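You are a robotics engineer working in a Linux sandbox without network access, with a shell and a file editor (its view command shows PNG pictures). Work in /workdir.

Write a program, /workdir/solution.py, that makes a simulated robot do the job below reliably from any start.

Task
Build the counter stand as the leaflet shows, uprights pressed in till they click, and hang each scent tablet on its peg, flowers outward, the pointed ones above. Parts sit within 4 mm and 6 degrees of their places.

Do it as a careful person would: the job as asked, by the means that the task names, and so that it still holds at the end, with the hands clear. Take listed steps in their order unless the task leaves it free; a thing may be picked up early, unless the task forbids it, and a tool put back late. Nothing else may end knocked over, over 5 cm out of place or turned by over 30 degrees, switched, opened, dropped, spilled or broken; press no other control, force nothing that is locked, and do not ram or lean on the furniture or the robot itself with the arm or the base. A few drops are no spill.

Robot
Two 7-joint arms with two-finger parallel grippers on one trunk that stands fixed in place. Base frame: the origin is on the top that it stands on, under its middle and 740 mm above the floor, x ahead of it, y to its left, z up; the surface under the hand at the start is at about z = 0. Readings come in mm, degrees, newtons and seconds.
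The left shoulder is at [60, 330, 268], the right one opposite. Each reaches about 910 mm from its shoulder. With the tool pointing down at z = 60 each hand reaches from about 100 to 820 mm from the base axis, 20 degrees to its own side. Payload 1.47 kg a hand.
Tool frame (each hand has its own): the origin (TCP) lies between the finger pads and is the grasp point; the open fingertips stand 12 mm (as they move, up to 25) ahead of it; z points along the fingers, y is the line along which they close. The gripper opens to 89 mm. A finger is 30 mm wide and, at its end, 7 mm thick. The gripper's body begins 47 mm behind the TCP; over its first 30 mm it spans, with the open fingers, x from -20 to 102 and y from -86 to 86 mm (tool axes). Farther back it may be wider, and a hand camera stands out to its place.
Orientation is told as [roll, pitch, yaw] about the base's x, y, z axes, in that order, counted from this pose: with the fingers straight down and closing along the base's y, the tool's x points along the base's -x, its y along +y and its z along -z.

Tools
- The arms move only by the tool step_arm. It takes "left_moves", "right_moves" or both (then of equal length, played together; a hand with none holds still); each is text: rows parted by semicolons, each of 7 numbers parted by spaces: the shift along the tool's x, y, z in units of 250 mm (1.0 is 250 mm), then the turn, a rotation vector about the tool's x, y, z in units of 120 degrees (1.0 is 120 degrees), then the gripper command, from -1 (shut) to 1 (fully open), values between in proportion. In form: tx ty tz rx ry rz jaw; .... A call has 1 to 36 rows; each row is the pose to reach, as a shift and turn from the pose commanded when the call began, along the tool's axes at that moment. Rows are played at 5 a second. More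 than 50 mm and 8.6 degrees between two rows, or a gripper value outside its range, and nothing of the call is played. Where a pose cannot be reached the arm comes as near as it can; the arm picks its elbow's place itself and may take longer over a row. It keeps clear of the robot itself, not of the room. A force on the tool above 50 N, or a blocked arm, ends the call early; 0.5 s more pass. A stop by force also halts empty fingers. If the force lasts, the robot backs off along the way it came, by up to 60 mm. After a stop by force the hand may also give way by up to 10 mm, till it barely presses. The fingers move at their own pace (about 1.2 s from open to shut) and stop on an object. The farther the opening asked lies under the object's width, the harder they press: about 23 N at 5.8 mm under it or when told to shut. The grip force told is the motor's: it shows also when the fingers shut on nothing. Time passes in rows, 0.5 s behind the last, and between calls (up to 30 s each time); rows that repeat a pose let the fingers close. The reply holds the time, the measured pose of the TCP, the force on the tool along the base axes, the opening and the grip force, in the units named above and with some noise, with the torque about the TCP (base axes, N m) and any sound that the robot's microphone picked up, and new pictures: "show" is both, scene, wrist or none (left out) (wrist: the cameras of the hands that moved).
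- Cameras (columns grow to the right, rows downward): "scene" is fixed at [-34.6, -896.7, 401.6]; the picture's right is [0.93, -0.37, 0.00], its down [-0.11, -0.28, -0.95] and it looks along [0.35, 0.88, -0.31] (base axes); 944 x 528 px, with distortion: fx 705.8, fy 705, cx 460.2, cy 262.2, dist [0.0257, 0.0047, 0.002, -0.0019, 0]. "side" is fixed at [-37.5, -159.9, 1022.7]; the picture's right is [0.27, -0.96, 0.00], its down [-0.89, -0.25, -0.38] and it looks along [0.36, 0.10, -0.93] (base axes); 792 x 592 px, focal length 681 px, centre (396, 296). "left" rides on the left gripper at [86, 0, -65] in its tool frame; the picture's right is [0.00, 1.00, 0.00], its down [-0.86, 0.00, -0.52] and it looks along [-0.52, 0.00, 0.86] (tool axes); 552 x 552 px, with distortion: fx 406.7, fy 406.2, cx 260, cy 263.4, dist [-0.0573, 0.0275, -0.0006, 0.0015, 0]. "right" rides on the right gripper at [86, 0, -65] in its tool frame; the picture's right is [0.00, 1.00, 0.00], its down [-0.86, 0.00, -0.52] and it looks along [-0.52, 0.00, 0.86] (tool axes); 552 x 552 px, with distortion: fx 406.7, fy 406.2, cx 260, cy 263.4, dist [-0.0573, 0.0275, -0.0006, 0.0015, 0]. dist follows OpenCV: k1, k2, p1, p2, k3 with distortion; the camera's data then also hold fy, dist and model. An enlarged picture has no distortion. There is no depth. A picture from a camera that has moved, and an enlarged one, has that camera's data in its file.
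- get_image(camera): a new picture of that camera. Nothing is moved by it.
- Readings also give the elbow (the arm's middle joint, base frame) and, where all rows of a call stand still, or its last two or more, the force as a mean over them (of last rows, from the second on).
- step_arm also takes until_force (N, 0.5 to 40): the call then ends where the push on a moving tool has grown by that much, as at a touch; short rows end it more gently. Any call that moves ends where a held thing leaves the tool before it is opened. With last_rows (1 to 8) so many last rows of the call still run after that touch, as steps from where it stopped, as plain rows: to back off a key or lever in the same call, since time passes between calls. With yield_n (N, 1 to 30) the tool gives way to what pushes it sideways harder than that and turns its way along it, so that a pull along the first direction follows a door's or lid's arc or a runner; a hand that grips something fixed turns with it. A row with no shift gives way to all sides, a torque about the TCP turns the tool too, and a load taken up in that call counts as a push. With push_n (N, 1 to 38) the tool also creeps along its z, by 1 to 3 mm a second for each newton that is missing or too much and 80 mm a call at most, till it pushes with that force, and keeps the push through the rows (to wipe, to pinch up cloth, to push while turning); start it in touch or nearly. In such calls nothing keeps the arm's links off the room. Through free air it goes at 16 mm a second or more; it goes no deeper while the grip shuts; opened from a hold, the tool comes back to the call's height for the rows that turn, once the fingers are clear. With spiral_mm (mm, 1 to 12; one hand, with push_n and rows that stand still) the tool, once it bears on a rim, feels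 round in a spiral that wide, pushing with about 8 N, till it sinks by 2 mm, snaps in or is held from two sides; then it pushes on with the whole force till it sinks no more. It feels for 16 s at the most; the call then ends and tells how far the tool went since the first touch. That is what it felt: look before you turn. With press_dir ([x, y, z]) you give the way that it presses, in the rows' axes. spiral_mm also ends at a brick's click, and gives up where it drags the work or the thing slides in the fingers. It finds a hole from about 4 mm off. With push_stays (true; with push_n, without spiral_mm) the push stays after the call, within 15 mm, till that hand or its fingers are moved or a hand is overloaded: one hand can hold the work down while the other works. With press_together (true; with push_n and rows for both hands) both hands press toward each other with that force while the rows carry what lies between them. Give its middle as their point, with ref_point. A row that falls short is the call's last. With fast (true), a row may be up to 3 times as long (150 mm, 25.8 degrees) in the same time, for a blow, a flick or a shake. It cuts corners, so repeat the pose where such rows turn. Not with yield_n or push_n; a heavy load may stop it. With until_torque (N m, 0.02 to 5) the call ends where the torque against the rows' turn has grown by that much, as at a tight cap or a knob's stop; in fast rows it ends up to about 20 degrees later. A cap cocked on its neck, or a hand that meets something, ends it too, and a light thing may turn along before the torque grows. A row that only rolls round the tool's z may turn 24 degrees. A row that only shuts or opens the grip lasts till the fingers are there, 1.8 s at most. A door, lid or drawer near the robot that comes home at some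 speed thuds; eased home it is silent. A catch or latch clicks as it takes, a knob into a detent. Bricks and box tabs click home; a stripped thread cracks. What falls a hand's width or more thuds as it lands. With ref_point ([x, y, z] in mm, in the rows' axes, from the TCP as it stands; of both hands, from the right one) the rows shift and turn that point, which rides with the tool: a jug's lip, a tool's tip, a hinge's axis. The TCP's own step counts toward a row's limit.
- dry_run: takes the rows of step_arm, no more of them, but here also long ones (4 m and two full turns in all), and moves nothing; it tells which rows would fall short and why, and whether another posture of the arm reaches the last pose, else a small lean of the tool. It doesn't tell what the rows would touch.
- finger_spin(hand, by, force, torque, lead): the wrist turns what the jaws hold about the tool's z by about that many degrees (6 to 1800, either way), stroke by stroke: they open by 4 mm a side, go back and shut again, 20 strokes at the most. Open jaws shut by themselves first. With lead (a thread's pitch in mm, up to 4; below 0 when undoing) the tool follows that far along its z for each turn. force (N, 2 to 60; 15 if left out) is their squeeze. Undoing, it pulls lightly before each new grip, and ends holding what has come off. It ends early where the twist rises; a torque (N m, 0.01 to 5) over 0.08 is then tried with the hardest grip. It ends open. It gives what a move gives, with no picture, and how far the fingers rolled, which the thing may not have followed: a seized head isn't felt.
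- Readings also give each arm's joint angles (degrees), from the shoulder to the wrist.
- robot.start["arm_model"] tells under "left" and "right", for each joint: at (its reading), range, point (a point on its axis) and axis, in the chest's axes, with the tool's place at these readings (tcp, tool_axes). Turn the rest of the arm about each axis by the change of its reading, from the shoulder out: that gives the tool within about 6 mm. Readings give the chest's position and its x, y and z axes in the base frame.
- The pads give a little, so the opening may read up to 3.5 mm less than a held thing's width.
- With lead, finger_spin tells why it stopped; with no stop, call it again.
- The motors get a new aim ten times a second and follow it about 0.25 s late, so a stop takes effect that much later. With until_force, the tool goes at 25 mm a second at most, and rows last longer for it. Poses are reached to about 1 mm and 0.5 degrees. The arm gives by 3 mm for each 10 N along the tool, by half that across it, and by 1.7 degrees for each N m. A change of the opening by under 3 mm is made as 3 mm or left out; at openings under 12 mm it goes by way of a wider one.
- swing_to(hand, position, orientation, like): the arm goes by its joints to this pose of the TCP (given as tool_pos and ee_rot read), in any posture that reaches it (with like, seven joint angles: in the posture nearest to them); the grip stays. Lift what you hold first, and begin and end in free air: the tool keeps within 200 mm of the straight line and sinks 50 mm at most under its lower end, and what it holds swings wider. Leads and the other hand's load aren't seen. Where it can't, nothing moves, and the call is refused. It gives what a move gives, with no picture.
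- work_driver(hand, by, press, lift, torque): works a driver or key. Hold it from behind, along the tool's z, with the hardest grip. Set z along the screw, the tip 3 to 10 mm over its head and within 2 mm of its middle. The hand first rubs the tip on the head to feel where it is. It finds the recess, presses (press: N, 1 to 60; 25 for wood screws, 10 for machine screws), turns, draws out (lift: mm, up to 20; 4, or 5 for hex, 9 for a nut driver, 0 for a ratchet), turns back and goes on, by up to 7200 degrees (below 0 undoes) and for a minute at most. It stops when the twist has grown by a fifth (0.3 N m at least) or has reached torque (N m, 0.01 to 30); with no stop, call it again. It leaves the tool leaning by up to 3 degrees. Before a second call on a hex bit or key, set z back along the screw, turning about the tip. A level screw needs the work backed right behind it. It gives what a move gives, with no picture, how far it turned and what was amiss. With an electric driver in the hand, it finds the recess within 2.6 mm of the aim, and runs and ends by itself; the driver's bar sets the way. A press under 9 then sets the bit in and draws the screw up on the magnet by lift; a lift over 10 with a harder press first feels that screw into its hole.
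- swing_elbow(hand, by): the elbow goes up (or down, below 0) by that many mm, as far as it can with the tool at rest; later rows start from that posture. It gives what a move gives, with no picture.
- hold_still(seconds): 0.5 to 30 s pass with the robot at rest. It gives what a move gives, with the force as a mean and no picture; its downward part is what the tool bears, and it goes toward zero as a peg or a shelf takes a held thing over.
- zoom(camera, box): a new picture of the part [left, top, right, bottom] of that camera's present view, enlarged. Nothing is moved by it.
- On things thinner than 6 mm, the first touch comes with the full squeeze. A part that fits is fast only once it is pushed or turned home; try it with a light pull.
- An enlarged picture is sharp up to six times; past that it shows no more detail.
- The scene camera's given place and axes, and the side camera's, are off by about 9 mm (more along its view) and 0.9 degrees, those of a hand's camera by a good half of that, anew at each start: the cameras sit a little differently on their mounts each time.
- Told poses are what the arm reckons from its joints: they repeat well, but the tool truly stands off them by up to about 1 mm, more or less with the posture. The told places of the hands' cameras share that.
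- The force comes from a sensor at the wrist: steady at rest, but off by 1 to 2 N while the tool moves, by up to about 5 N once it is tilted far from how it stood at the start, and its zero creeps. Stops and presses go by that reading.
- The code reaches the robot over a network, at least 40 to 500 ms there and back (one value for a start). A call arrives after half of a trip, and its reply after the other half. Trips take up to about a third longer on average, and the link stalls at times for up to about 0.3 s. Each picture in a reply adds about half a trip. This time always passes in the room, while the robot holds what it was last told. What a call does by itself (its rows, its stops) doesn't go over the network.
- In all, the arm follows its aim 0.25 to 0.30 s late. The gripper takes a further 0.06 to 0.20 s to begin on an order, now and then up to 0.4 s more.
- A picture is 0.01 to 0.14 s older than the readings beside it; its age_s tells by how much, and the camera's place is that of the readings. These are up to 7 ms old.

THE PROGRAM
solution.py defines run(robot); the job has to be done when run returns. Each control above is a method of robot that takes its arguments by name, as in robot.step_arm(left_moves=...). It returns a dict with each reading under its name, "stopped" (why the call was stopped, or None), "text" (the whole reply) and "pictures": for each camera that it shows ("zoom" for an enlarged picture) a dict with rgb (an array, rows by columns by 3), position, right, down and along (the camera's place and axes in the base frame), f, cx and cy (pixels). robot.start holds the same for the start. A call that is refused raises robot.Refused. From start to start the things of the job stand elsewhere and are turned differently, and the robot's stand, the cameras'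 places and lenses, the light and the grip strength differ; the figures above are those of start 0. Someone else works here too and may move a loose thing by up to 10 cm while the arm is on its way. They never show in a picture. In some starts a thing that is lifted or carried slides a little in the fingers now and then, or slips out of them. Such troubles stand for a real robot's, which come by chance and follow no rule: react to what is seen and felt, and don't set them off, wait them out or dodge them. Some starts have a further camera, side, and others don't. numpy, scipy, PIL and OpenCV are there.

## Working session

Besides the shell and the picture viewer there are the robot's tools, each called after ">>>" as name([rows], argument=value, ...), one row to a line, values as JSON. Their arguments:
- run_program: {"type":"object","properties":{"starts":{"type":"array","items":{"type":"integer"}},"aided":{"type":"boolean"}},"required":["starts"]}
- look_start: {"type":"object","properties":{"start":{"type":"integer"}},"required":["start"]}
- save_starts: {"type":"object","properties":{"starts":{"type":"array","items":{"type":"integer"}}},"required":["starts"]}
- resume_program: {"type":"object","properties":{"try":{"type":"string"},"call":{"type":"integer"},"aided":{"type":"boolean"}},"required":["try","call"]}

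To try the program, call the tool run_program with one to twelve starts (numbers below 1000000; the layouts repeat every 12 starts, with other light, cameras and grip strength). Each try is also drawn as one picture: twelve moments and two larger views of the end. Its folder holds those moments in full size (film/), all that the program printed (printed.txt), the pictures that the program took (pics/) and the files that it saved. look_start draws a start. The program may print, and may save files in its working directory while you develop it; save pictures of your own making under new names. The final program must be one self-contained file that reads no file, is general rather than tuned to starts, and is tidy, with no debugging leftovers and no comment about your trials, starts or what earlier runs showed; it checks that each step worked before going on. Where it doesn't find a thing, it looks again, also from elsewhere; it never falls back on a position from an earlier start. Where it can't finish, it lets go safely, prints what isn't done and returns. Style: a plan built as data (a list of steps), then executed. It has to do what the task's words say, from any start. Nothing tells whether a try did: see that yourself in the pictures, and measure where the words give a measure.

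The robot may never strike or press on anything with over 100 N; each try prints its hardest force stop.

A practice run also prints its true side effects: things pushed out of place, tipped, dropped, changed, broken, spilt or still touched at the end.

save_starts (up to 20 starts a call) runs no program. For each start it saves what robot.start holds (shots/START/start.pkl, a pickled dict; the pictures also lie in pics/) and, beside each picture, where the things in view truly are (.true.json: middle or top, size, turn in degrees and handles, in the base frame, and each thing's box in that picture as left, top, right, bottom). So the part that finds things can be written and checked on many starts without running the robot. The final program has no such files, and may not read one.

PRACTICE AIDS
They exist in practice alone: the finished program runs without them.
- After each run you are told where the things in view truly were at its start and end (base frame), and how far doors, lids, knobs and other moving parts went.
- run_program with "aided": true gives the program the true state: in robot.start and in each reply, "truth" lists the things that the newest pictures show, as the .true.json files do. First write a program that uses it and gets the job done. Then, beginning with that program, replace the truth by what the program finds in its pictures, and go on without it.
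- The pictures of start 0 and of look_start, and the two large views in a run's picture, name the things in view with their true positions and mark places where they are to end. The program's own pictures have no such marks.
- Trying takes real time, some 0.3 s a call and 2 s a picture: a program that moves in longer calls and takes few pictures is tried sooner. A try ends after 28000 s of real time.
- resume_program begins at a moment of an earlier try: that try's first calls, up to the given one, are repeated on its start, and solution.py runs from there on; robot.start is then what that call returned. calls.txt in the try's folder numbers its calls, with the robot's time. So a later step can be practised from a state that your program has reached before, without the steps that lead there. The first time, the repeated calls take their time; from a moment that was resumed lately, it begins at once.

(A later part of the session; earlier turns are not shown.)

```bash
cd /workdir; cat src/08_planning.py src/02_shapes.py
```

```text
# ---------------------------------------------------------------- choosing grasps and ways

HOVER_HEIGHTS = (25, 65, 110)
LEAST_GAP = 1.0
LEVEL = 0.1   # the most that the fingers may point upward


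@dataclass
class Way:
    """Straight moves of the tool that begin and end in free air, and the posture to begin in."""
    cost: float
    joints: np.ndarray
    poses: list
    part_pose: np.ndarray


def backed_off(part, grip, tool):
    """The tool's pose drawn back along the fingers till they are clear of the part."""
    balls = carry_balls(grip, part.shape.balls)
    near = balls[np.abs(balls[:, 0]) < 16 + balls[:, 3] + 20]
    return tool @ move_by(0, 0, (near[:, 2] - near[:, 3]).min() - 35)


class Planner:
    """Finds ways for the arms that keep clear of what the scene holds."""

    def __init__(self, rig, scene):
        self.rig, self.scene = rig, scene
        self.daring = 0.0   # grows with each setback, so that the next choices are other ones

    def whim(self):
        return self.daring * self.rig.random.normal()

    def room(self, arm, *without):
        other = self.rig.other(arm)
        return Solids.join([self.scene.room(*without), TOP, other.solids(PARKED)])

    def easiest_posture(self, arm, poses, room):
        """The easiest posture with the tool at one of the poses, of which earlier ones are preferred."""
        hand = arm.hand(arm.width, arm.load)
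        options = [(arm.strain(joints) + 0.5 * rank + self.whim(), joints, pose)
                   for rank, pose in enumerate(poses) for joints in arm.postures(pose)]
        for _, joints, pose in sorted(options, key=lambda option: option[0]):
            if next(arm.gaps(joints, room, hand)) > 15:
                return joints, pose
        raise NoWay("the arm can't get there")

    def best_way(self, arm, options, room, hands):
        """Of (clearance, poses, part's pose), the best that the arm can follow, from as far as it can.

        The way begins and ends some way up, or else back along the fingers; hands are the
        balls that fill the hand as it comes and as it goes.
        """
        def promise(option):
            strain = min(map(arm.strain, arm.postures(option[1][0])), default=np.inf)
            return strain - min(option[0], 8) + self.whim()
        for gap, poses, part_pose in sorted(options, key=promise)[:10]:
            for outward in (Z, -poses[0][:3, 2]):
                way = None
                for height in HOVER_HEIGHTS:
                    whole = [shifted(poses[0], height * outward), *poses, shifted(poses[-1], height * outward)]
                    if min(hand_gap(hands[0], whole[:2], room), hand_gap(hands[1], whole[-2:], room)) < 2:
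                        break
                    path = line_up(arm, whole, room)
                    if path is None or way and arm.strain(path) > way.cost + min(gap, 8) + 2:
                        break
                    way = Way(arm.strain(path) - min(gap, 8), path[0], whole, part_pose)
                if way:
                    return way
        return None

    def way_to_take(self, arm, part, pose, grasp):
        """The way to a grasp of the part at this pose, and out again with it."""
        room, grip, options = self.room(arm, part), inv(grasp.tool), []
        with_part = Solids.join([room, part.shape.solids.at(pose)])
        hands = arm.hand(grasp.opening), arm.hand(grasp.width, (part.shape, grip))
        seated = part.miss(pose, part.goal)[0] < 22
        out = [part.goal[:3, :3] @ offset for offset in part.way_in[::-1]] if seated else [35 * Z]
        for turned in (pose @ spin for spin in part.turns):
            tool = turned @ grasp.tool
            if tool[2, 2] > LEVEL:
                continue
            near = backed_off(part, grip, tool)
            gap = hand_gap(hands[0], [near, tool], with_part)
            if gap > LEAST_GAP:
                options.append((gap, [near, tool, *(shifted(tool, shift) for shift in out)], turned))
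        return self.best_way(arm, options, room, hands)

    def way_to_leave(self, arm, part, grip, width, goal, way_in):
        """The way to bring a held part to a goal by these offsets, and to go from it."""
        room, options = self.room(arm, part), []
        with_part = Solids.join([room, part.shape.solids.at(goal)])
        hands = arm.hand(width, (part.shape, grip)), arm.hand(width + part.release)
        for turned in (goal @ spin for spin in part.turns):
            poses = [shifted(turned @ inv(grip), goal[:3, :3] @ offset) for offset in way_in]
            if poses[-1][2, 2] > LEVEL:
                continue
            away = backed_off(part, grip, poses[-1])
            gap = hand_gap(hands[1], [away, poses[-1]], with_part)
            if gap > 0:
                gap = min(gap + 1, hand_gap(arm.hand(width), poses, room), hand_gap(hands[0], poses[:2], room) + 5)
            if gap > LEAST_GAP:
                options.append((gap, [*poses, away], turned))
        return self.best_way(arm, options, room, hands)

    def way_to_seat(self, arm, part, grip, width):
        return self.way_to_leave(arm, part, grip, width, part.goal, part.way_in)

    def choose(self, part):
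        """An arm, a grasp and the way to it, with the test that a stopover has to pass.

        Best is a grasp that reaches the seat. Else the part is first set down so that one
        does, or at least so that it can be stood up.
        """
        @functools.cache
        def to_seat(arm, grasp):
            return self.way_to_seat(arm, part, inv(grasp.tool), grasp.width)

        @functools.cache
        def takes(unusual):
            return [(grasp.cost + way.cost + 4 * arm.resting + self.whim(), arm, grasp, way)
                    for arm, grasp in pairs if (grasp.cost >= UNUSUAL) == unusual
                    and (way := self.way_to_take(arm, part, part.pose, grasp))]

        def mountable(pose):
            return any(to_seat(arm, grasp) and self.way_to_take(arm, part, pose, grasp)
                       for arm, grasp in pairs if grasp.cost < UNUSUAL)

        def raisable(pose):
            return any(self.way_to_take(arm, part, pose, grasp) for arm, grasp in pairs if grasp.tool[2, 2] < -0.6)
        pairs = sorted(itertools.product(self.rig.arms, part.grasps), key=lambda pair: pair[1].cost)
        for suits, unusual in itertools.product((mountable, raisable), (False, True)):
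            direct = [(cost + to_seat(arm, grasp).cost, arm, grasp, way)
                      for cost, arm, grasp, way in takes(unusual) if to_seat(arm, grasp)]
            for _, arm, grasp, way in sorted(direct or takes(unusual), key=lambda take: take[0]):
                if direct or self.way_to_stopover(arm, part, inv(grasp.tool), grasp.width, suits):
                    return arm, grasp, way, suits
        raise NoWay("no grasp was found that leads to its place")

    def free_spots(self, arm, part):
        """Places on the table with plenty of room about them, the handiest for the arm first."""
        room, handy = self.scene.room(part), arm.shoulder * (1, 0.6, 0) + 300 * X
        radius = norm(part.shape.centre) + 10
        spots = [np.array([x, y, 0.0]) for x in range(180, 600, 30) for y in range(-390, 400, 30)
                 if np.hypot(x - arm.shoulder[0], abs(y) - abs(arm.shoulder[1])) > 170]
        gaps = [room.gap(np.array([[*spot[:2], z, radius] for z in (20, 120)])) for spot in spots]
        chosen = []
        for spot, gap in sorted(zip(spots, gaps), key=lambda entry: norm(entry[0] - handy) - 8 * (entry[1] + self.whim())):
            if gap > 10 and all(norm(spot - other) > 100 for other in chosen):
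                chosen.append(spot)
        return chosen[:4]

    def way_to_stopover(self, arm, part, grip, width, suits=lambda pose: True):
        """The way to put a held part back into its holder or down on the table, in a pose that suits."""
        poses = [placed(*spot, yaw) @ rest for rest in sorted(part.lies()[0], key=stands, reverse=True)
                 for spot in self.free_spots(arm, part) for yaw in (-90, -45, -135, 0, 180, 45, 135, 90)]
        goals = [(pose, [pose[2, :3] * z for z in (50, 8, 0)]) for pose in poses]
        for goal, way_in in [(part.home, part.way_in)] * (part.home is not None) + goals:
            way = self.way_to_leave(arm, part, grip, width, goal, way_in)
            if way and suits(goal):
                return way
        return None


# ---------------------------------------------------------------- what the parts look like

BASE_TOP = 24.0
SOCKET_X = 138.0                          # the uprights stand this far from the middle
ROW_Y = {"lower": -12.0, "upper": 42.0}   # the rails' lines on the base
RAIL_Z = {"lower": 102.0, "upper": 186.0}  # the uprights' shoulders, which carry the rails
RAIL_WIDTH, RAIL_HEIGHT = 18.0, 22.0
PEG_XS = (-92.25, -30.75, 30.75, 92.25)
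PEG_Z, PEG_TIP = 8.5, 35.7                # above the rail's foot, ahead of its middle
FOOT_TENON, TOP_TENON = 16.0, 20.0
TABLET_WIDTH, TABLET_HEIGHT, EYELET_Z = 42.0, 62.0, 49.0
HANG_AHEAD, HANG_DROP = 18.0, 3.0         # a hanging tablet's eyelet: ahead of the rail, under the peg
SIGN_HEIGHT, SLOT_DEPTH = 50.0, 9.0
SAMPLE_STEP = 1.5


def circle(radius, x=0.0, y=0.0, start=0.0, end=360.0, count=24):
    a = np.radians(np.linspace(start, end, count, endpoint=end - start < 360))
    return np.column_stack([x + radius * np.cos(a), y + radius * np.sin(a)])


def oblong(length, width, corner=0.0):
    signs = ((1, 1), (-1, 1), (-1, -1), (1, -1))
    return np.vstack([circle(corner, sx * (length / 2 - corner), sy * (width / 2 - corner),
                             90 * k, 90 * k + 90, 4 if corner else 1)
                      for k, (sx, sy) in enumerate(signs)])


class Shape:
    """Points on a part's edges, each with its tangent and the normals of the two faces there."""
    SHARP, SMOOTH, MARK = range(3)

    def __init__(self, solids, colour, centre):
        self.solids, self.colour, self.centre = Solids.join(solids), colour, np.array(centre, float)
        self.vectors = np.zeros((0, 4, 3))
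        self.kinds = np.zeros(0, int)
        self.tinted = np.zeros(0, bool)

    def balls(self):
        return self.solids.balls()

    def line(self, pose, a, b, first, second, kind, tinted=True):
        a, b = np.asarray(a, float), np.asarray(b, float)
        count = max(1, round(norm(b - a) / SAMPLE_STEP))
        rows = np.empty((count, 4, 3))
        rows[:, 0] = carry(pose, a + np.outer((np.arange(count) + 0.5) / count, b - a))
        rows[:, 1:] = unit([b - a, first, second]) @ pose[:3, :3].T
        self.vectors = np.concatenate([self.vectors, rows])
        self.kinds = np.append(self.kinds, np.full(count, kind))
        self.tinted = np.append(self.tinted, np.full(count, tinted))

    def prism(self, outline, low, high, pose=np.eye(4), top_only=False):
        after = np.roll(outline, -1, 0)
        sides = unit(np.cross(np.c_[after - outline, np.zeros(len(outline))], Z))
        for a, b, side, before in zip(outline, after, sides, np.roll(sides, 1, 0)):
            self.line(pose, (*a, high), (*b, high), Z, side, self.SHARP)
            if not top_only:
                self.line(pose, (*a, low), (*b, low), -Z, side, self.SHARP)
                kind = self.SHARP if angle_between(side, before) > 32 else self.SMOOTH
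                self.line(pose, (*a, low), (*a, high), before, side, kind)
        return self

    def opening(self, outline, z, pose=np.eye(4)):
        """The rim of a hole or mark in a face that looks along the pose's z."""
        for a, b in zip(outline, np.roll(outline, -1, 0)):
            self.line(pose, (*a, z), (*b, z), Z, np.cross(Z, (*(b - a), 0)), self.MARK)
        return self

    def lathe(self, profile, pose=np.eye(4), tinted=True, facets=24):
        """A turned part; the profile lists radius and height from the foot up."""
        def out(k, normal):
            a = 2 * np.pi * k / facets
            return np.array([normal[0] * np.cos(a), normal[0] * np.sin(a), normal[1]])
        profile = np.array(profile, float)
        normals = [unit((b[1] - a[1], a[0] - b[0])) for a, b in zip(profile, profile[1:])]
        for k, (i, normal) in itertools.product(range(facets), enumerate(normals)):
            if normal[0] > 0.1:
                self.line(pose, out(k, profile[i]), out(k, profile[i + 1]),
                          out(k - 0.5, normal), out(k + 0.5, normal), self.SMOOTH, tinted)
            below = normals[i - 1]
            if i and below[0] * normal[1] - below[1] * normal[0] > 0:
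                kind = self.SHARP if below @ normal < 0.5 else self.SMOOTH
                self.line(pose, out(k, profile[i]), out(k + 1, profile[i]),
                          out(k + 0.5, below), out(k + 0.5, normal), kind, tinted)
        return self


FACING_FRONT = turn(90 * X)   # an outline's y becomes z, and its face looks along -y


def slab_shape(length, width, height, corner, colour, top_only=False):
    solid = Solids.box((-length / 2, -width / 2, 0), (length / 2, width / 2, height))
    shape = Shape([solid], colour, (0, 0, height / 2))
    return shape.prism(oblong(length, width, corner), 0, height, top_only=top_only)


def base_shape():
    shape = slab_shape(310, 120, BASE_TOP, 5, "white", top_only=True)
    for x, y in itertools.product((-SOCKET_X, SOCKET_X), ROW_Y.values()):
        shape.opening(circle(5.6, x, y), BASE_TOP)
    return shape


@functools.cache
def upright_shape(length):
    neck = length - TOP_TENON
    solids = [Solids.rod((0, 0, 5), (0, 0, 20), 5), Solids.rod((0, 0, 22), (0, 0, neck - 6), 8),
              Solids.rod((0, 0, neck - 4), (0, 0, length - 4), 4)]
    return Shape(solids, "brown", (0, 0, length / 2)).lathe(
        [(0, 0), (3.5, 0), (5, 2), (5, FOOT_TENON), (8, FOOT_TENON), (8, neck), (4, neck),
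         (4, length - 4), (2, length), (0, length)])


@functools.cache
def rail_shape(slotted):
    shape = slab_shape(300, RAIL_WIDTH, RAIL_HEIGHT, 2, "brown" if slotted else "wood")
    for x in (-SOCKET_X, SOCKET_X):
        shape.opening(circle(4.5, x), RAIL_HEIGHT).opening(circle(4.5, x), 0, turn(180 * X))
    for x in PEG_XS:
        shape.lathe([(2.5, 9), (2.5, 30.3), (3.4, 32), (3.3, 33.5), (1.6, PEG_TIP), (0, PEG_TIP)],
                    move_by(x, 0, PEG_Z) @ FACING_FRONT, tinted=False, facets=16)
        peg = Solids.rod((x, -9, PEG_Z), (x, 3 - PEG_TIP, PEG_Z), 3)
        shape.solids = Solids.join([shape.solids, peg])
    return shape.opening(oblong(123.2, 8.6), RAIL_HEIGHT) if slotted else shape


@functools.cache
def tablet_shape(pointed, colour):
    top = ([(21, 39), (3, 62), (-3, 62), (-21, 39)] if pointed
           else circle(21, 0, 41, 0, 180, 13))
    shoulder = 10 if pointed else 16
    solids = [Solids.box((-21, -5, 0), (21, 5, 41 if pointed else 47)),
              Solids.box((-shoulder, -5, 39), (shoulder, 5, 53 if pointed else 55)),
              Solids.box((-5, -5, 50), (5, 5, 61))]
    shape = Shape(solids, colour, (0, 0, TABLET_HEIGHT / 2))
    shape.prism(np.vstack([[(-21, 0), (21, 0)], top]), -5, 5, FACING_FRONT)
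    shape.opening(circle(7.5, 0, EYELET_Z), 5.2, FACING_FRONT)
    shape.opening(circle(5.5, 0, EYELET_Z), 5.2, FACING_FRONT)
    return shape.opening(circle(5.5, 0, EYELET_Z), 5, turn(180 * Z) @ FACING_FRONT)


def sign_shape():
    return slab_shape(120, 6, SIGN_HEIGHT, 0, "forest")


def leaflet_shape():
    lean = move_by(0, 0, 4) @ turn(-30 * X)
    board = Solids.box((-210, 0, 0), (210, 30, 300)).at(lean)
    shape = Shape([board], "white", carry(lean, 150 * Z))
    return shape.prism(oblong(420, 300) + (0, 150), -2, 0, lean @ FACING_FRONT, top_only=True)


# ---------------------------------------------------------------- the hand

CAMERA_MOUNT = frame((86, 0, -65), Y, (-0.5175, 0, 0.8557))
FULL_OPENING = 88.7


def fingertip(width):
    """How far the fingertips stand ahead of the TCP at this opening."""
    return np.sqrt(55 ** 2 - (width / 2 - 9) ** 2) - 29.7


def finger_solids(width):
    tip, solids = fingertip(width), []
    for side in (-1, 1):
        y = side * width / 2
        knuckle, elbow = (0, y + side * 10, tip - 43), (0, y + side * 43, tip - 69 - width / 9)
        solids += [Solids.box((-15.5, y, tip - 14), (15.5, y + side * 7, tip)),
                   Solids.box((-15.5, y, tip - 42), (15.5, y + side * 13.5, tip - 11)),
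                   Solids.rod(knuckle + 7 * X, knuckle - 7 * X, 7.5),
                   Solids.rod(knuckle, elbow, 8), Solids.rod(elbow, (0, side * 48, -72 - width / 6), 8)]
        solids += [Solids.rod(knuckle + x * X, (x, side * 20, -60), 7) for x in (-7, 7)]
    return Solids.join(solids)


def fingertips_shape():
    """The outline of the fully open fingertips as the hand's camera sees it, in the tool's axes."""
    shape = Shape([], "white", (0, 0, 0))
    for side in (-1, 1):
        pad, back = 44.4 * side, 51.7 * side
        for a, b, seen, unseen in (((-12, pad, 9.9), (10, pad, 9.9), -side * Y, Z),
                                   ((-14.7, pad, -6), (-14.7, pad, 7), -side * Y, -X),
                                   ((15, 46 * side, 9.5), (15, 50.5 * side, 9.5), X, Z),
                                   ((15, back, -4), (15, back, 8.5), X, side * Y)):
            shape.line(np.eye(4), a, b, seen, unseen, Shape.SHARP, tinted=False)
    return shape


HAND_BODY = Solids.join([
    Solids.box((-23, -53, -75), (29, 53, -47), 9), Solids.box((-30, -53, -115), (33, 53, -62), 16),
    Solids.box((-36, -50, -155), (36, 50, -100), 24), Solids.rod((0, 0, -150), (0, 0, -255), 39),
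    Solids.box((-59, -22, -120), (-33, 22, -81), 7),
    Solids.rod((40, 0, -120), (85, 0, -93), 7), Solids.box((74, -15, -100), (112, 15, -64), 10)])
```

```bash
cd /workdir; cat src/01_geometry.py; cat tmp/o3.txt | tail -20
```

```text
"""Builds the counter stand and hangs the scent tablets on it.

Every part has a small edge model that is fitted to the hand cameras' pictures:
where it stands, how it sits in the fingers, and where it has come to rest. Arm
moves are simulated against these models before they are played. The job itself
is the list of steps in build_plan. Lengths are in mm, angles in degrees,
and poses are 4 x 4 matrices in the robot's base frame.
"""
import contextlib
import copy
import functools
import itertools
from dataclasses import dataclass, field

import cv2
import numpy as np
from scipy.optimize import least_squares
from scipy.sparse.csgraph import dijkstra
from scipy.spatial.transform import Rotation

X, Y, Z = np.eye(3)
HANDS = ("left", "right")


# ---------------------------------------------------------------- geometry

def move_by(x=0.0, y=0.0, z=0.0):
    pose = np.eye(4)
    pose[:3, 3] = x, y, z
    return pose


def turn(rotvec, about=(0, 0, 0)):
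    """A turn by a rotation vector in degrees, about a point."""
    pose = np.eye(4)
    pose[:3, :3] = cv2.Rodrigues(np.radians(np.asarray(rotvec, float)))[0]
    pose[:3, 3] = about - pose[:3, :3] @ about
    return pose


def placed(x, y, z, yaw):
    return move_by(x, y, z) @ turn(yaw * Z)


def shifted(pose, shift):
    """The pose moved along the base axes."""
    return move_by(*shift) @ pose


def frame(origin, x_axis, z_axis):
    z_axis = unit(z_axis)
    y_axis = unit(np.cross(z_axis, x_axis))
    pose = move_by(*origin)
    pose[:3, :3] = np.column_stack([np.cross(y_axis, z_axis), y_axis, z_axis])
    return pose


def inv(pose):
    out = np.eye(4)
    out[:3, :3] = pose[:3, :3].T
    out[:3, 3] = -pose[:3, :3].T @ pose[:3, 3]
    return out


def carry(pose, points):
    return np.asarray(points, float) @ pose[:3, :3].T + pose[:3, 3]


def unit(v):
    v = np.asarray(v, float)
    return v / np.maximum(np.linalg.norm(v, axis=-1, keepdims=True), 1e-9)


def norm(v):
    return float(np.linalg.norm(v))


def rotvec_of(pose):
    return Rotation.from_matrix(pose[:3, :3]).as_rotvec(degrees=True)


def yaw_of(pose):
    return float(np.degrees(np.arctan2(pose[1, 0], pose[0, 0])))


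def angle_between(a, b):
    return float(np.degrees(np.arccos(np.clip(unit(a) @ unit(b), -1, 1))))


def ramp(value, low, high):
    """0 at low, 1 at high, linear between them."""
    return np.clip((value - low) / (high - low), 0, 1)


FINGERS_DOWN = np.diag([-1.0, 1.0, -1.0])


def tool_pose(position, angles):
    pose = move_by(*position)
    pose[:3, :3] = Rotation.from_euler("xyz", angles, degrees=True).as_matrix() @ FINGERS_DOWN
    return pose


def tool_angles(pose):
    return Rotation.from_matrix(pose[:3, :3] @ FINGERS_DOWN).as_euler("xyz", degrees=True)


class Solids:
    """A set of rounded boxes: for each its pose, its core's half sizes and the rounding."""

    def __init__(self, poses=(), halves=(), radii=()):
        self.poses = np.reshape(poses, (-1, 4, 4)).astype(float)
        self.halves = np.reshape(halves, (-1, 3)).astype(float)
        self.radii = np.reshape(radii, -1).astype(float)

    @staticmethod
    def box(low, high, radius=0.0):
        low, high = np.minimum(low, high), np.maximum(low, high)
        return Solids(move_by(*(low + high) / 2), np.maximum((high - low) / 2 - radius, 0), radius)

    @staticmethod
    def rod(a, b, radius):
        a, b = np.asarray(a, float), np.asarray(b, float)
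        side = X if abs(unit(b - a)[0]) < 0.9 else Y
        return Solids(frame((a + b) / 2, side, b - a), (0, 0, norm(b - a) / 2), radius)

    @staticmethod
    def join(sets):
        sets = [Solids(), *sets]
        return Solids(*(np.concatenate([getattr(s, k) for s in sets])
                        for k in ("poses", "halves", "radii")))

    def at(self, pose):
        return Solids(pose @ self.poses, self.halves, self.radii)

    def grown(self, by):
        return Solids(self.poses, self.halves, self.radii + by)

    def local(self, points):
        """The points in each box's own axes: boxes x points x 3."""
        return (points[None] - self.poses[:, None, :3, 3]) @ self.poses[:, :3, :3]

    def gap(self, balls):
        """The least distance from any of the balls (x, y, z, radius) to any of the boxes."""
        if not len(self.radii) or not len(balls):
            return np.inf
        low, high = balls[:, :3].min(0), balls[:, :3].max(0)
        extent = (np.abs(self.poses[:, :3, :3]) @ self.halves[..., None])[..., 0]
        apart = np.abs(self.poses[:, :3, 3] - (low + high) / 2) - extent - (high - low) / 2
        near = np.linalg.norm(np.maximum(apart, 0), axis=1) - self.radii < balls[:, 3].max() + 40
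        if not near.any():
            return 40.0
        some = Solids(self.poses[near], self.halves[near], self.radii[near])
        out = np.maximum(np.abs(some.local(balls[:, :3])) - some.halves[:, None], 0)
        distance = np.sqrt(np.einsum("bpk,bpk->bp", out, out))
        return min(float((distance - some.radii[:, None] - balls[:, 3]).min()), 40.0)

    def hides(self, points, eye, rounding=1.0, margin=0.0):
        """Which points lie behind a box as seen from the eye."""
        if not len(self.radii) or not len(points):
            return np.zeros(len(points), bool)
        half = np.maximum(self.halves + rounding * self.radii[:, None] + margin, 0)[:, None]
        start = self.local(points)
        way = self.local(eye[None]) - start
        way = np.where(np.abs(way) < 1e-9, 1e-9, way)
        a, b = (-half - start) / way, (half - start) / way
        enter, leave = np.minimum(a, b).max(-1), np.maximum(a, b).min(-1)
        return ((enter < leave) & (leave > 0) & (enter < 1)).any(0)

    def balls(self, largest=20.0):
        """Balls that fill the boxes."""
        out = []
        for pose, half, radius in zip(self.poses, self.halves, self.radii):
            size = half + radius
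            r = max(min(size.min(), largest), radius)
            axes = [np.linspace(r - s, s - r, int(np.ceil(2 * (s - r) / max(1.3 * r, 7))) + 1)
                    if s > r + 0.3 else [0.0] for s in size]
            centres = carry(pose, list(itertools.product(*axes)))
            out.append(np.column_stack([centres, np.full(len(centres), r)]))
        return np.vstack(out)


def carry_balls(pose, balls):
    return np.column_stack([carry(pose, balls[:, :3]), balls[:, 3]])
017_start120 119 looks, last call 490
017_start122 117 looks, last call 473
```

```bash
cd /workdir; cat src/03_vision.py src/04_search.py
```

```text
# ---------------------------------------------------------------- pictures

ORIENTATIONS = 8
EDGE_NOISE, EDGE_BIAS = 2.0, 1.0   # in pixels

# Each colour as lit and as shaded, and how far it may stray: the logarithms of red over
# green, green over blue and brightness, all relative to the wooden top.
COLOURS = {
    "wood": ((-0.01, -0.06, 0.3), (0.05, 0.06, -0.4), 0.07),
    "white": ((-0.19, -0.36, 0.65), (-0.17, -0.32, 0.05), 0.08),
    "brown": ((0.05, -0.18, -0.65), (0.2, 0.08, -1.25), 0.11),
    "forest": ((-0.38, -0.3, -0.3), (-0.17, -0.06, -0.8), 0.11),
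    "yellow": ((-0.12, 0.42, 0.3), (0.0, 0.72, -0.6), 0.15),
    "green": ((-0.56, 0.06, 0.15), (-0.34, 0.18, -0.7), 0.13),
    "blue": ((-0.62, -0.61, 0.25), (-0.36, -0.49, -0.5), 0.12),
    "purple": ((0.0, -0.77, 0.3), (0.04, -0.65, -0.5), 0.12),
    "pink": ((0.29, -0.51, 0.3), (0.34, -0.35, -0.6), 0.13),
}


class Lens:
    """What has been learnt about one hand's camera: its mounting error and its colours."""

    def __init__(self):
        self.error = np.zeros(6)
        self.table = None


class View:
    """One picture with its camera, and the fingers that show in it."""

    def __init__(self, picture, lens, width, tool=None):
        self.lens = lens
        self.focal = np.array([picture["f"], picture.get("fy", picture["f"])], float)
        self.middle = np.array([picture["cx"], picture["cy"]], float)
        self.dist = np.array(picture.get("dist", np.zeros(5)), float)
        self.told = frame(picture["position"], picture["right"], picture["along"])
        self.tool = self.told @ inv(CAMERA_MOUNT) if tool is None else tool
        self.fingers = finger_solids(width).at(self.tool)
        self.smooth = cv2.GaussianBlur(np.ascontiguousarray(picture["rgb"], np.float32), (0, 0), 0.8)
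        self.size = np.array(self.smooth.shape[1::-1])
        self.noise = max(float(np.percentile(self.gradient()[1], 35)), 0.003)
        self.cache = {}

    def camera(self, error=None):
        error = self.lens.error if error is None else error
        return self.told @ move_by(*error[:3]) @ turn(error[3:])

    @property
    def eye(self):
        return self.camera()[:3, 3]

    def project(self, points, error=None):
        q = carry(inv(self.camera(error)), points)
        depth = np.maximum(q[..., 2], 1.0)
        x, y = np.clip(q[..., 0] / depth, -1.5, 1.5), np.clip(q[..., 1] / depth, -1.5, 1.5)
        k1, k2, p1, p2, k3 = self.dist
        r2 = x * x + y * y
        gain = 1 + r2 * (k1 + r2 * (k2 + r2 * k3))
        bent = np.stack([x * gain + 2 * p1 * x * y + p2 * (r2 + 2 * x * x),
                         y * gain + p1 * (r2 + 2 * y * y) + 2 * p2 * x * y], -1)
        return bent * self.focal + self.middle

    def on_level(self, pixels, z):
        """Where the rays through these pixels meet the level z."""
        matrix = np.array([[self.focal[0], 0, self.middle[0]], [0, self.focal[1], self.middle[1]], Z])
        flat = cv2.undistortPoints(np.reshape(pixels, (-1, 1, 2)).astype(float), matrix, self.dist)
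        rays = np.c_[flat[:, 0], np.ones(len(flat))] @ self.camera()[:3, :3].T
        return self.eye + rays * ((z - self.eye[2]) / np.minimum(rays[:, 2], -1e-3))[:, None]

    def inside(self, pixels, border=3):
        return ((pixels >= border) & (pixels <= self.size - 1 - border)).all(-1)

    def sample(self, image, pixels):
        pixels = pixels.astype(np.float32)
        return cv2.remap(image, pixels[..., 0], pixels[..., 1], cv2.INTER_LINEAR,
                         borderMode=cv2.BORDER_REPLICATE)

    def cached(self, key, make):
        if key not in self.cache:
            self.cache[key] = make()
        return self.cache[key]

    def gradient(self):
        """The colour gradient's direction, and its strength relative to brightness."""
        gx, gy = (cv2.Sobel(self.smooth, cv2.CV_32F, *order) / 8 for order in ((1, 0), (0, 1)))
        xx, yy, xy = (gx * gx).sum(-1), (gy * gy).sum(-1), (gx * gy).sum(-1)
        strength = np.sqrt((xx + yy + np.hypot(xx - yy, 2 * xy)) / 2)
        return np.arctan2(2 * xy, xx - yy) / 2, strength / (self.smooth.mean(-1) + 60)

    def edge_distances(self):
        """For faint and for clear edges of each orientation, the distance to the nearest one."""
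        def make():
            angle, strength = self.gradient()
            grid = np.dstack(np.meshgrid(*map(np.arange, self.size)))
            across = np.dstack([np.cos(angle), np.sin(angle)])
            ridge = ((strength >= self.sample(strength, grid + across))
                     & (strength >= self.sample(strength, grid - across)))
            maps = np.empty((2, ORIENTATIONS, *strength.shape), np.uint8)
            for k in range(ORIENTATIONS):
                aligned = ridge & (np.abs(np.cos(angle - k * np.pi / ORIENTATIONS)) > 0.94)
                for level, floor in enumerate((3 * self.noise, 3 * self.noise + 0.025)):
                    blank = (~(aligned & (strength > floor))).astype(np.uint8)
                    maps[level, k] = np.minimum(4 * cv2.distanceTransform(blank, cv2.DIST_L2, 3), 255)
            return maps
        return self.cached("distances", make)

    def likeness(self, colour):
        """How much each pixel looks like this colour, from 0 to 1."""
        def make():
            log = np.log((self.smooth + 4) / (self.lens.table + 4))
            mix = np.array([[1, 0, 1 / 3], [-1, 1, 1 / 3], [0, -1, 1 / 3]]) * (1, 1, 0.25)
            tones, strays = log @ mix.astype(np.float32), {}
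            for name, (lit, shaded, tolerance) in COLOURS.items():
                lit, shaded = (np.float32((1, 1, 0.25)) * np.float32(end) for end in (lit, shaded))
                along = np.clip((tones - lit) @ (shaded - lit) / norm(shaded - lit) ** 2, 0, 1)
                off = tones - lit - along[..., None] * (shaded - lit)
                strays[name] = np.sqrt(np.einsum("ijk,ijk->ij", off, off)) / tolerance
            least = np.min(list(strays.values()), 0)
            return {name: np.uint8(255 * ramp(stray, 1.9, 0.9) * ramp(stray - least, 0.5, 0))
                    for name, stray in strays.items()}
        return self.cached("likeness", make)[colour] / np.float32(255)

    def unmasked(self):
        """1 where the picture shows the room, 0 on the fingers."""
        def make():
            mask = np.ones(self.smooth.shape[:2], np.float32)
            corners = np.array(list(itertools.product((-1, 1), repeat=3)))
            for pose, half, radius in zip(self.fingers.poses, self.fingers.halves, self.fingers.radii):
                hull = cv2.convexHull(np.int32(self.project(carry(pose, corners * (half + radius + 2)))))
                cv2.fillConvexPoly(mask, hull, 0)
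            return mask
        return self.cached("unmasked", make)


def table_colour(views):
    """The wooden top's colour in these views: the middle one of their warm pixels."""
    pixels = np.vstack([view.smooth[:340:5, ::5].reshape(-1, 3) for view in views])
    warmth = np.log((pixels[:, 0] + 4) / (pixels[:, 2] + 4))
    usual = np.percentile(warmth, 65)
    return np.median(pixels[np.abs(warmth - usual) < 0.1], 0)


# ---------------------------------------------------------------- fitting a shape to pictures

@dataclass
class Edges:
    """The points of a shape's edges that one view shows."""
    view: View
    local: np.ndarray
    pixels: np.ndarray
    normals: np.ndarray
    outline: np.ndarray
    tinted: np.ndarray
    scale: float
    share: float


def visible_edges(shape, pose, view, others, most=320):
    eye = view.eye
    points, tangents, first, second = shape.vectors.transpose(1, 0, 2)
    toward = unit(carry(inv(pose), eye) - points)
    a, b = np.einsum("ij,ij->i", first, toward), np.einsum("ij,ij->i", second, toward)
    rim = (a > 0) != (b > 0)
    keep = np.select([shape.kinds == Shape.SHARP, shape.kinds == Shape.SMOOTH],
                     [(a > 0) | (b > 0), rim], a > 0.3)
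    index = np.flatnonzero(keep)
    index = index[~shape.solids.hides(points[index], carry(inv(pose), eye), 0.7, -0.7)]
    whole = max(len(index), 1)
    index = index[view.inside(view.project(carry(pose, points[index])), 5)]
    world = carry(pose, points[index])
    index = index[~(others.hides(world, eye, margin=0.4) | view.fingers.hides(world, eye, margin=0.8))]
    share = len(index) / whole
    pixels = view.project(carry(pose, points[index]))
    along = view.project(carry(pose, points[index] + 0.2 * tangents[index])) - pixels
    normals = unit(along[:, ::-1] * (1, -1))
    outward = np.where((shape.kinds[index] == Shape.MARK)[:, None], second[index], first[index] + second[index])
    out = view.project(carry(pose, points[index] + 0.2 * outward)) - pixels
    normals *= np.where(np.einsum("ij,ij->i", out, normals) < 0, -1, 1)[:, None]
    scale = view.focal[0] / norm(carry(pose, shape.centre) - eye)
    some = np.flatnonzero(np.linalg.norm(along, axis=1) > 0.04 * scale)
    cells = np.c_[pixels[some] // 2.5, np.round(normals[some] * 1.5)]
    some = some[np.sort(np.unique(cells, axis=0, return_index=True)[1])]
    if len(some) > most:
        some = some[np.linspace(0, len(some) - 1, most).astype(int)]
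    index = index[some]
    outline = rim[index] | (shape.kinds[index] == Shape.MARK)
    tinted = shape.tinted[index] & (shape.kinds[index] != Shape.MARK) & rim[index]
    return Edges(view, points[index], pixels[some], normals[some], outline, tinted, scale, share)


def find_edges(edges, reach):
    """For each point, how far out along its normal the picture's edge lies, and how clear it is."""
    view, step = edges.view, 0.5
    offsets = np.arange(-reach - 1.5, reach + 1.6, step)
    lines = edges.pixels[:, None] + offsets[:, None] * edges.normals[:, None]
    along = edges.normals[:, None, ::-1] * (1, -1)
    profile = sum(view.sample(view.smooth, lines + k * along) for k in (-1, 0, 1)) / 3
    slope = np.linalg.norm(profile[:, 2:] - profile[:, :-2], axis=-1) / (2 * step)
    slope = (slope[:, :-2] + 2 * slope[:, 1:-1] + slope[:, 2:]) / 4
    before, here, after = slope[:, :-2], slope[:, 1:-1], slope[:, 2:]
    offsets = offsets[3:-3]
    strength = here / (profile[:, 3:-3].mean(-1) + 60)
    clear = ramp(strength, 1.5 * view.noise, 4 * view.noise + 0.008)
    merit = ((here >= before) & (here > after)) * np.sqrt(here) * np.exp(-(offsets / reach) ** 2)
    rows, best = np.arange(len(here)), merit.argmax(1)
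    a, b, c = before[rows, best], here[rows, best], after[rows, best]
    offset = offsets[best] + step * np.clip((a - c) / np.minimum(2 * (a - 2 * b + c), -1e-6), -0.5, 0.5)
    return offset, clear[rows, best] * (merit[rows, best] > 0)


@dataclass
class Fit:
    """A fitted pose; score is the share of the outline that the pictures confirm."""
    pose: np.ndarray
    score: float = 0.0
    tint: float = 0.0
    share: float = 0.0
    matches: list = field(default_factory=list)

    @property
    def quality(self):
        return self.score * float(ramp(self.tint, 0.1, 0.45))


class Fitter:
    """Moves a shape from a guessed pose till its edges lie on those in the pictures.

    spread tells how far the guess may be off: three shifts and three turns, along
    and about the axes of pivot (by default the base axes, at the shape's centre).
    """

    def __init__(self, shape, guess, views, spread, others=Solids(), pivot=None):
        self.shape, self.guess, self.views, self.others = shape, guess, views, others
        self.spread = np.array(spread, float)
        self.pivot = move_by(*carry(guess, shape.centre)) if pivot is None else pivot

    def pose(self, x):
        return self.pivot @ move_by(*x[:3]) @ turn(x[3:]) @ inv(self.pivot) @ self.guess

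    def linearised(self, x, most):
        """Each view's edges at x, with the pixels' derivatives by the six parameters."""
        poses = [self.pose(x + 0.05 * step) for step in np.eye(6)]
        for view in self.views:
            edges = visible_edges(self.shape, self.pose(x), view, self.others, most)
            if len(edges.pixels) >= 8:
                moved = np.stack([view.project(carry(p, edges.local)) for p in poses], -1)
                yield edges, (moved - edges.pixels[..., None]) / 0.05

    def search(self, x):
        """A random search that narrows, round by round, about its best guesses."""
        random = np.random.default_rng(0)
        best, width = x[None], self.spread
        for round_ in range(6):
            seen = list(self.linearised(best[0], 140))
            if not seen:
                break
            count = 2500 if round_ == 0 else 700
            tries = best[random.integers(len(best), size=count)] + random.normal(size=(count, 6)) * width
            tries = np.vstack([best, np.clip(tries, -3 * self.spread, 3 * self.spread)])
            merit = sum(self.merit(edges, slopes, tries - best[0], width) for edges, slopes in seen)
            merit = merit / sum(len(edges.pixels) for edges, _ in seen)
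            merit -= 0.004 * ((tries / np.maximum(self.spread, 1e-6)) ** 2).sum(1)
            best, width = tries[np.argsort(-merit)[:24 if round_ < 3 else 6]], width * 0.45
        return best[0]

    def merit(self, edges, slopes, steps, width):
        view = edges.view
        wander = np.median(np.linalg.norm(slopes * width, axis=(1, 2)))
        blur = float(np.clip(0.25 * wander, 1.0, 12.0))
        pixels = edges.pixels + (steps @ slopes.reshape(-1, 6).T).reshape(len(steps), -1, 2)

        def flat(p):
            p = np.clip(p + 0.5, 0, view.size - 1).astype(np.int32)
            return p[..., 1] * view.size[0] + p[..., 0]
        angle = np.arctan2(edges.normals[:, 1], edges.normals[:, 0])
        bins = np.round(angle * ORIENTATIONS / np.pi).astype(int) % ORIENTATIONS
        index = flat(pixels) + bins * view.size.prod()
        falloff = np.exp(-0.5 * (np.arange(256) / 4 / blur) ** 2).astype(np.float32)
        faint, clear = view.edge_distances().reshape(2, -1)
        merit = (0.4 * falloff[faint[index]] + 0.6 * falloff[clear[index]]) @ np.where(edges.outline, 1, 0.6)
        if self.shape.colour != "wood":
            likeness = view.likeness(self.shape.colour).ravel()
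            step = edges.normals[edges.tinted] * max(1.5 * edges.scale, blur, 2.0)
            rim = pixels[:, edges.tinted]
            merit += 0.6 * (likeness[flat(rim - step)] - 0.6 * likeness[flat(rim + step)]).sum(1)
        return merit

    def refine(self, x):
        """Least squares on the edges found nearby; a seventh unknown lets the outline swell."""
        prior = np.diag(1 / np.maximum([*self.spread, EDGE_BIAS], 1e-3) ** 2)
        for reach in (4.0, 3.0, 2.0, 2.0):
            matches, rows = [], []
            for edges, slopes in self.linearised(x, 320):
                matches.append((edges, *find_edges(edges, reach)))
                rows.append(np.c_[np.einsum("pk,pkj->pj", edges.normals, slopes), edges.outline])
            if not matches:
                return Fit(self.pose(x))
            rows, (outline, offsets, clear) = np.vstack(rows), map(np.concatenate, zip(
                *((edges.outline, offset, clear) for edges, offset, clear in matches)))
            weights, step = clear * np.where(outline, 1, 0.5) / EDGE_NOISE ** 2, np.zeros(7)
            for _ in range(5):
                robust = weights / (1 + ((offsets - rows @ step) / (0.3 * reach)) ** 2) ** 2
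                step = np.linalg.solve(rows.T @ (rows * robust[:, None]) + prior,
                                       rows.T @ (robust * offsets) - prior[:, :6] @ x)
            x = x + step[:6]
        close = ramp(np.abs(offsets - rows @ step), 1.8, 0.8)
        seen, counts = [edges for edges, _, _ in matches], np.where(outline, 1, 0.15)
        return Fit(self.pose(x), float((clear * close) @ counts / max(counts.sum(), 12)),
                   self.tint(seen), max(edges.share for edges in seen), matches)

    def tint(self, seen):
        """How well the colour just inside the outline agrees with the shape's."""
        values = [edges.view.sample(edges.view.likeness(self.shape.colour),
                                    (edges.pixels - edges.normals * max(2 * edges.scale, 2))[None])[0]
                  [edges.tinted] for edges in seen]
        return float(np.concatenate([*values, np.full(4, 0.4)]).mean())

    def run(self):
        return self.refine(self.search(np.zeros(6)))


def fit(shape, guess, views, spread, others=Solids(), pivot=None):
    return Fitter(shape, guess, views, spread, others, pivot).run()


UNCALIBRATED = (8, 8, 8, 0.5, 0.5, 2)


def fingertips_in(views):
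    """The fit of the open fingertips, which alone stay sharp in the views' median."""
    view = copy.copy(views[0])
    view.smooth, view.fingers, view.cache = np.median([view.smooth for view in views], 0), Solids(), {}
    return fit(fingertips_shape(), view.tool, [view], (2, 2, 2, 0, 0, 0))


def calibrate(lens, shape, pose, views, others):
    """Finds a camera's mounting error, and the shape's pose, from views of it from several sides.

    The fingertips, whose place is known, tell the camera's shift from its turn.
    """
    for spread in (UNCALIBRATED, (2, 2, 2, 0.3, 0.3, 0.4), (1, 1, 1, 0.2, 0.2, 0.2)):
        fits = [fit(shape, pose, [view], spread, others) for view in views]
        matches = [match for found in fits if found.score > 0.6 for match in found.matches]
        if len(matches) < 3:
            return None
        fingers = fingertips_in(views)
        own = fingers.matches if fingers.score > 0.75 and spread is not UNCALIBRATED else []

        def moved(x):
            return move_by(*x[6:9]) @ turn(x[9] * Z, pose[:3, 3]) @ pose

        def misses(x, at, edges, offset, clear):
            pixels = edges.view.project(carry(at, edges.local), x[:6])
            return clear * (np.einsum("ij,ij->i", pixels - edges.pixels, edges.normals) - offset)

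        def residuals(x):
            return np.concatenate([x[:6] / (3.5, 3.5, 8, 0.3, 0.3, 0.3), [moved(x)[2, 3] / (0.5 if own else 0.01)],
                                   *(misses(x, moved(x), *match) for match in matches),
                                   *(np.tile(misses(x, views[0].tool, *match), 20) for match in own)])
        x = np.r_[lens.error, np.zeros(4)]
        for loss in ("linear", "cauchy"):
            x = least_squares(residuals, x, loss=loss).x
        lens.error, pose = x[:6], moved(x)
    return pose


# ---------------------------------------------------------------- searching the table

class Atlas:
    """Several views laid over one another, on level planes above a part of the table."""
    CELL = 3.0

    def __init__(self, views, low, high):
        self.views, self.low = views, np.array(low, float)
        axes = (np.arange(a, b, self.CELL) for a, b in zip(low, high))
        self.grid = np.dstack(np.meshgrid(*axes, indexing="ij"))
        self.levels = {}

    def level(self, z):
        """At this height: each colour's mean likeness, and the edges as doubled-angle vectors."""
        if z not in self.levels:
            points = np.dstack([self.grid, np.full(self.grid.shape[:2], z)])
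            sums, count = dict.fromkeys([*COLOURS, "edges"], 0), 0.6
            for view in (view for view in self.views if view.eye[2] > z + 60):
                pixels = view.project(points)
                seen = view.sample(view.unmasked(), pixels) * view.inside(pixels)
                flat = view.sample(view.smooth, pixels)
                slope = cv2.Sobel(flat, cv2.CV_32F, 0, 1) + 1j * cv2.Sobel(flat, cv2.CV_32F, 1, 0)
                edges = (slope ** 2).sum(-1) / (8 * flat.mean(-1) + 480) ** 2
                sums["edges"] += seen * edges / (np.abs(edges) + 0.03 ** 2)
                for name in COLOURS:
                    sums[name] += seen * view.sample(view.likeness(name), pixels)
                count = count + seen
            self.levels[z] = {name: total / count * np.ones(points.shape[:2], np.float32)
                              for name, total in sums.items()}
        return self.levels[z]

    def template(self, shape, rest):
        """What to expect of the shape at rest: (x, y, height, map, weight) for each probe."""
        def some(rows, count):
            return rows[np.linspace(0, len(rows) - 1, min(count, len(rows))).astype(int)]
        balls = carry_balls(rest, shape.balls[shape.balls[:, 3] > 0.9 * shape.balls[:, 3].max()])
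        inside = some(balls[np.random.default_rng(0).permutation(len(balls))], 24)
        probes = [(x, y, 20 * round(z / 20) or 6, shape.colour, 1 / len(inside)) for x, y, z, _ in inside]
        if shape.colour != "wood":
            low, high = balls[:, :3].min(0), balls[:, :3].max(0)
            ring = oblong(*(high - low)[:2] + 2 * balls[0, 3] + 16) + (low + high)[:2] / 2
            ring = np.linspace(ring, np.roll(ring, 1, 0), 4, endpoint=False).reshape(-1, 2)
            probes += [(x, y, 20 * round((low + high)[2] / 40) or 6, shape.colour, -0.6 / 16) for x, y in ring]
        points = carry(rest, shape.vectors[:, 0])
        tangents, first, second = (shape.vectors[:, 1:] @ rest[:3, :3].T).transpose(1, 0, 2)
        upper = (np.abs(tangents[:, 2]) < 0.05) & (np.maximum(first[:, 2], second[:, 2]) > 0.45)
        upper = some(np.flatnonzero(upper & (shape.kinds != Shape.SMOOTH)), 60)
        if len(upper) == 60:
            probes += [(x, y, 4 * round(z / 4), "edges", -complex(tx, -ty) ** 2 / 60)
                       for (x, y, z), (tx, ty, _) in zip(points[upper], tangents[upper])]
        return probes

    def scan(self, shape, rest, count):
        """The likeliest poses of the shape, as it rests, with its front on the robot's side."""
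        probes = self.template(shape, rest)
        reach = max(np.hypot(x, y) for x, y, *_ in probes)
        pad, (rows, columns) = int(reach / self.CELL) + 2, self.grid.shape[:2]
        maps = {(z, name): np.pad(self.level(z)[name], pad) for _, _, z, name, _ in probes}
        yaws = np.linspace(0, -180, int(np.pi * reach / 5) + 1, endpoint=False)
        best, best_yaw = np.full((rows, columns), -9.0), np.zeros((rows, columns))
        for yaw in yaws:
            spin, total = np.exp(1j * np.radians(yaw)), np.zeros((rows, columns), np.float32)
            for x, y, z, name, weight in probes:
                at = complex(x, y) * spin / self.CELL
                i, j = pad + round(at.real), pad + round(at.imag)
                values = maps[z, name][i:i + rows, j:j + columns]
                total += (values * complex(weight / spin ** 2)).real if name == "edges" else values * weight
            best_yaw[total > best], best = yaw, np.maximum(best, total)
        for _ in range(count):
            i, j = np.unravel_index(best.argmax(), best.shape)
            if best[i, j] < 0.2:
                break
            pose = placed(*self.grid[i, j], 0, best_yaw[i, j])
            yield pose @ rest
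            apart = np.abs((self.grid - self.grid[i, j]) @ pose[:2, :2])
            best[(apart < np.maximum(np.abs([probe[:2] for probe in probes]).max(0), 24)).all(-1)] = -9


def best_views(shape, pose, views, others, count):
    """The views that show the most of the shape, from different sides."""
    seen = [visible_edges(shape, pose, view, others) for view in views]
    worth = {edges.view: edges.share ** 2 * edges.scale for edges in seen if len(edges.pixels) >= 8}
    centre, chosen = carry(pose, shape.centre), []
    while worth and len(chosen) < count:
        chosen.append(max(worth, key=worth.get))
        del worth[chosen[-1]]
        for view in worth:
            worth[view] *= 0.4 + 0.6 * ramp(angle_between(view.eye - centre, chosen[-1].eye - centre), 0, 30)
    return chosen
```

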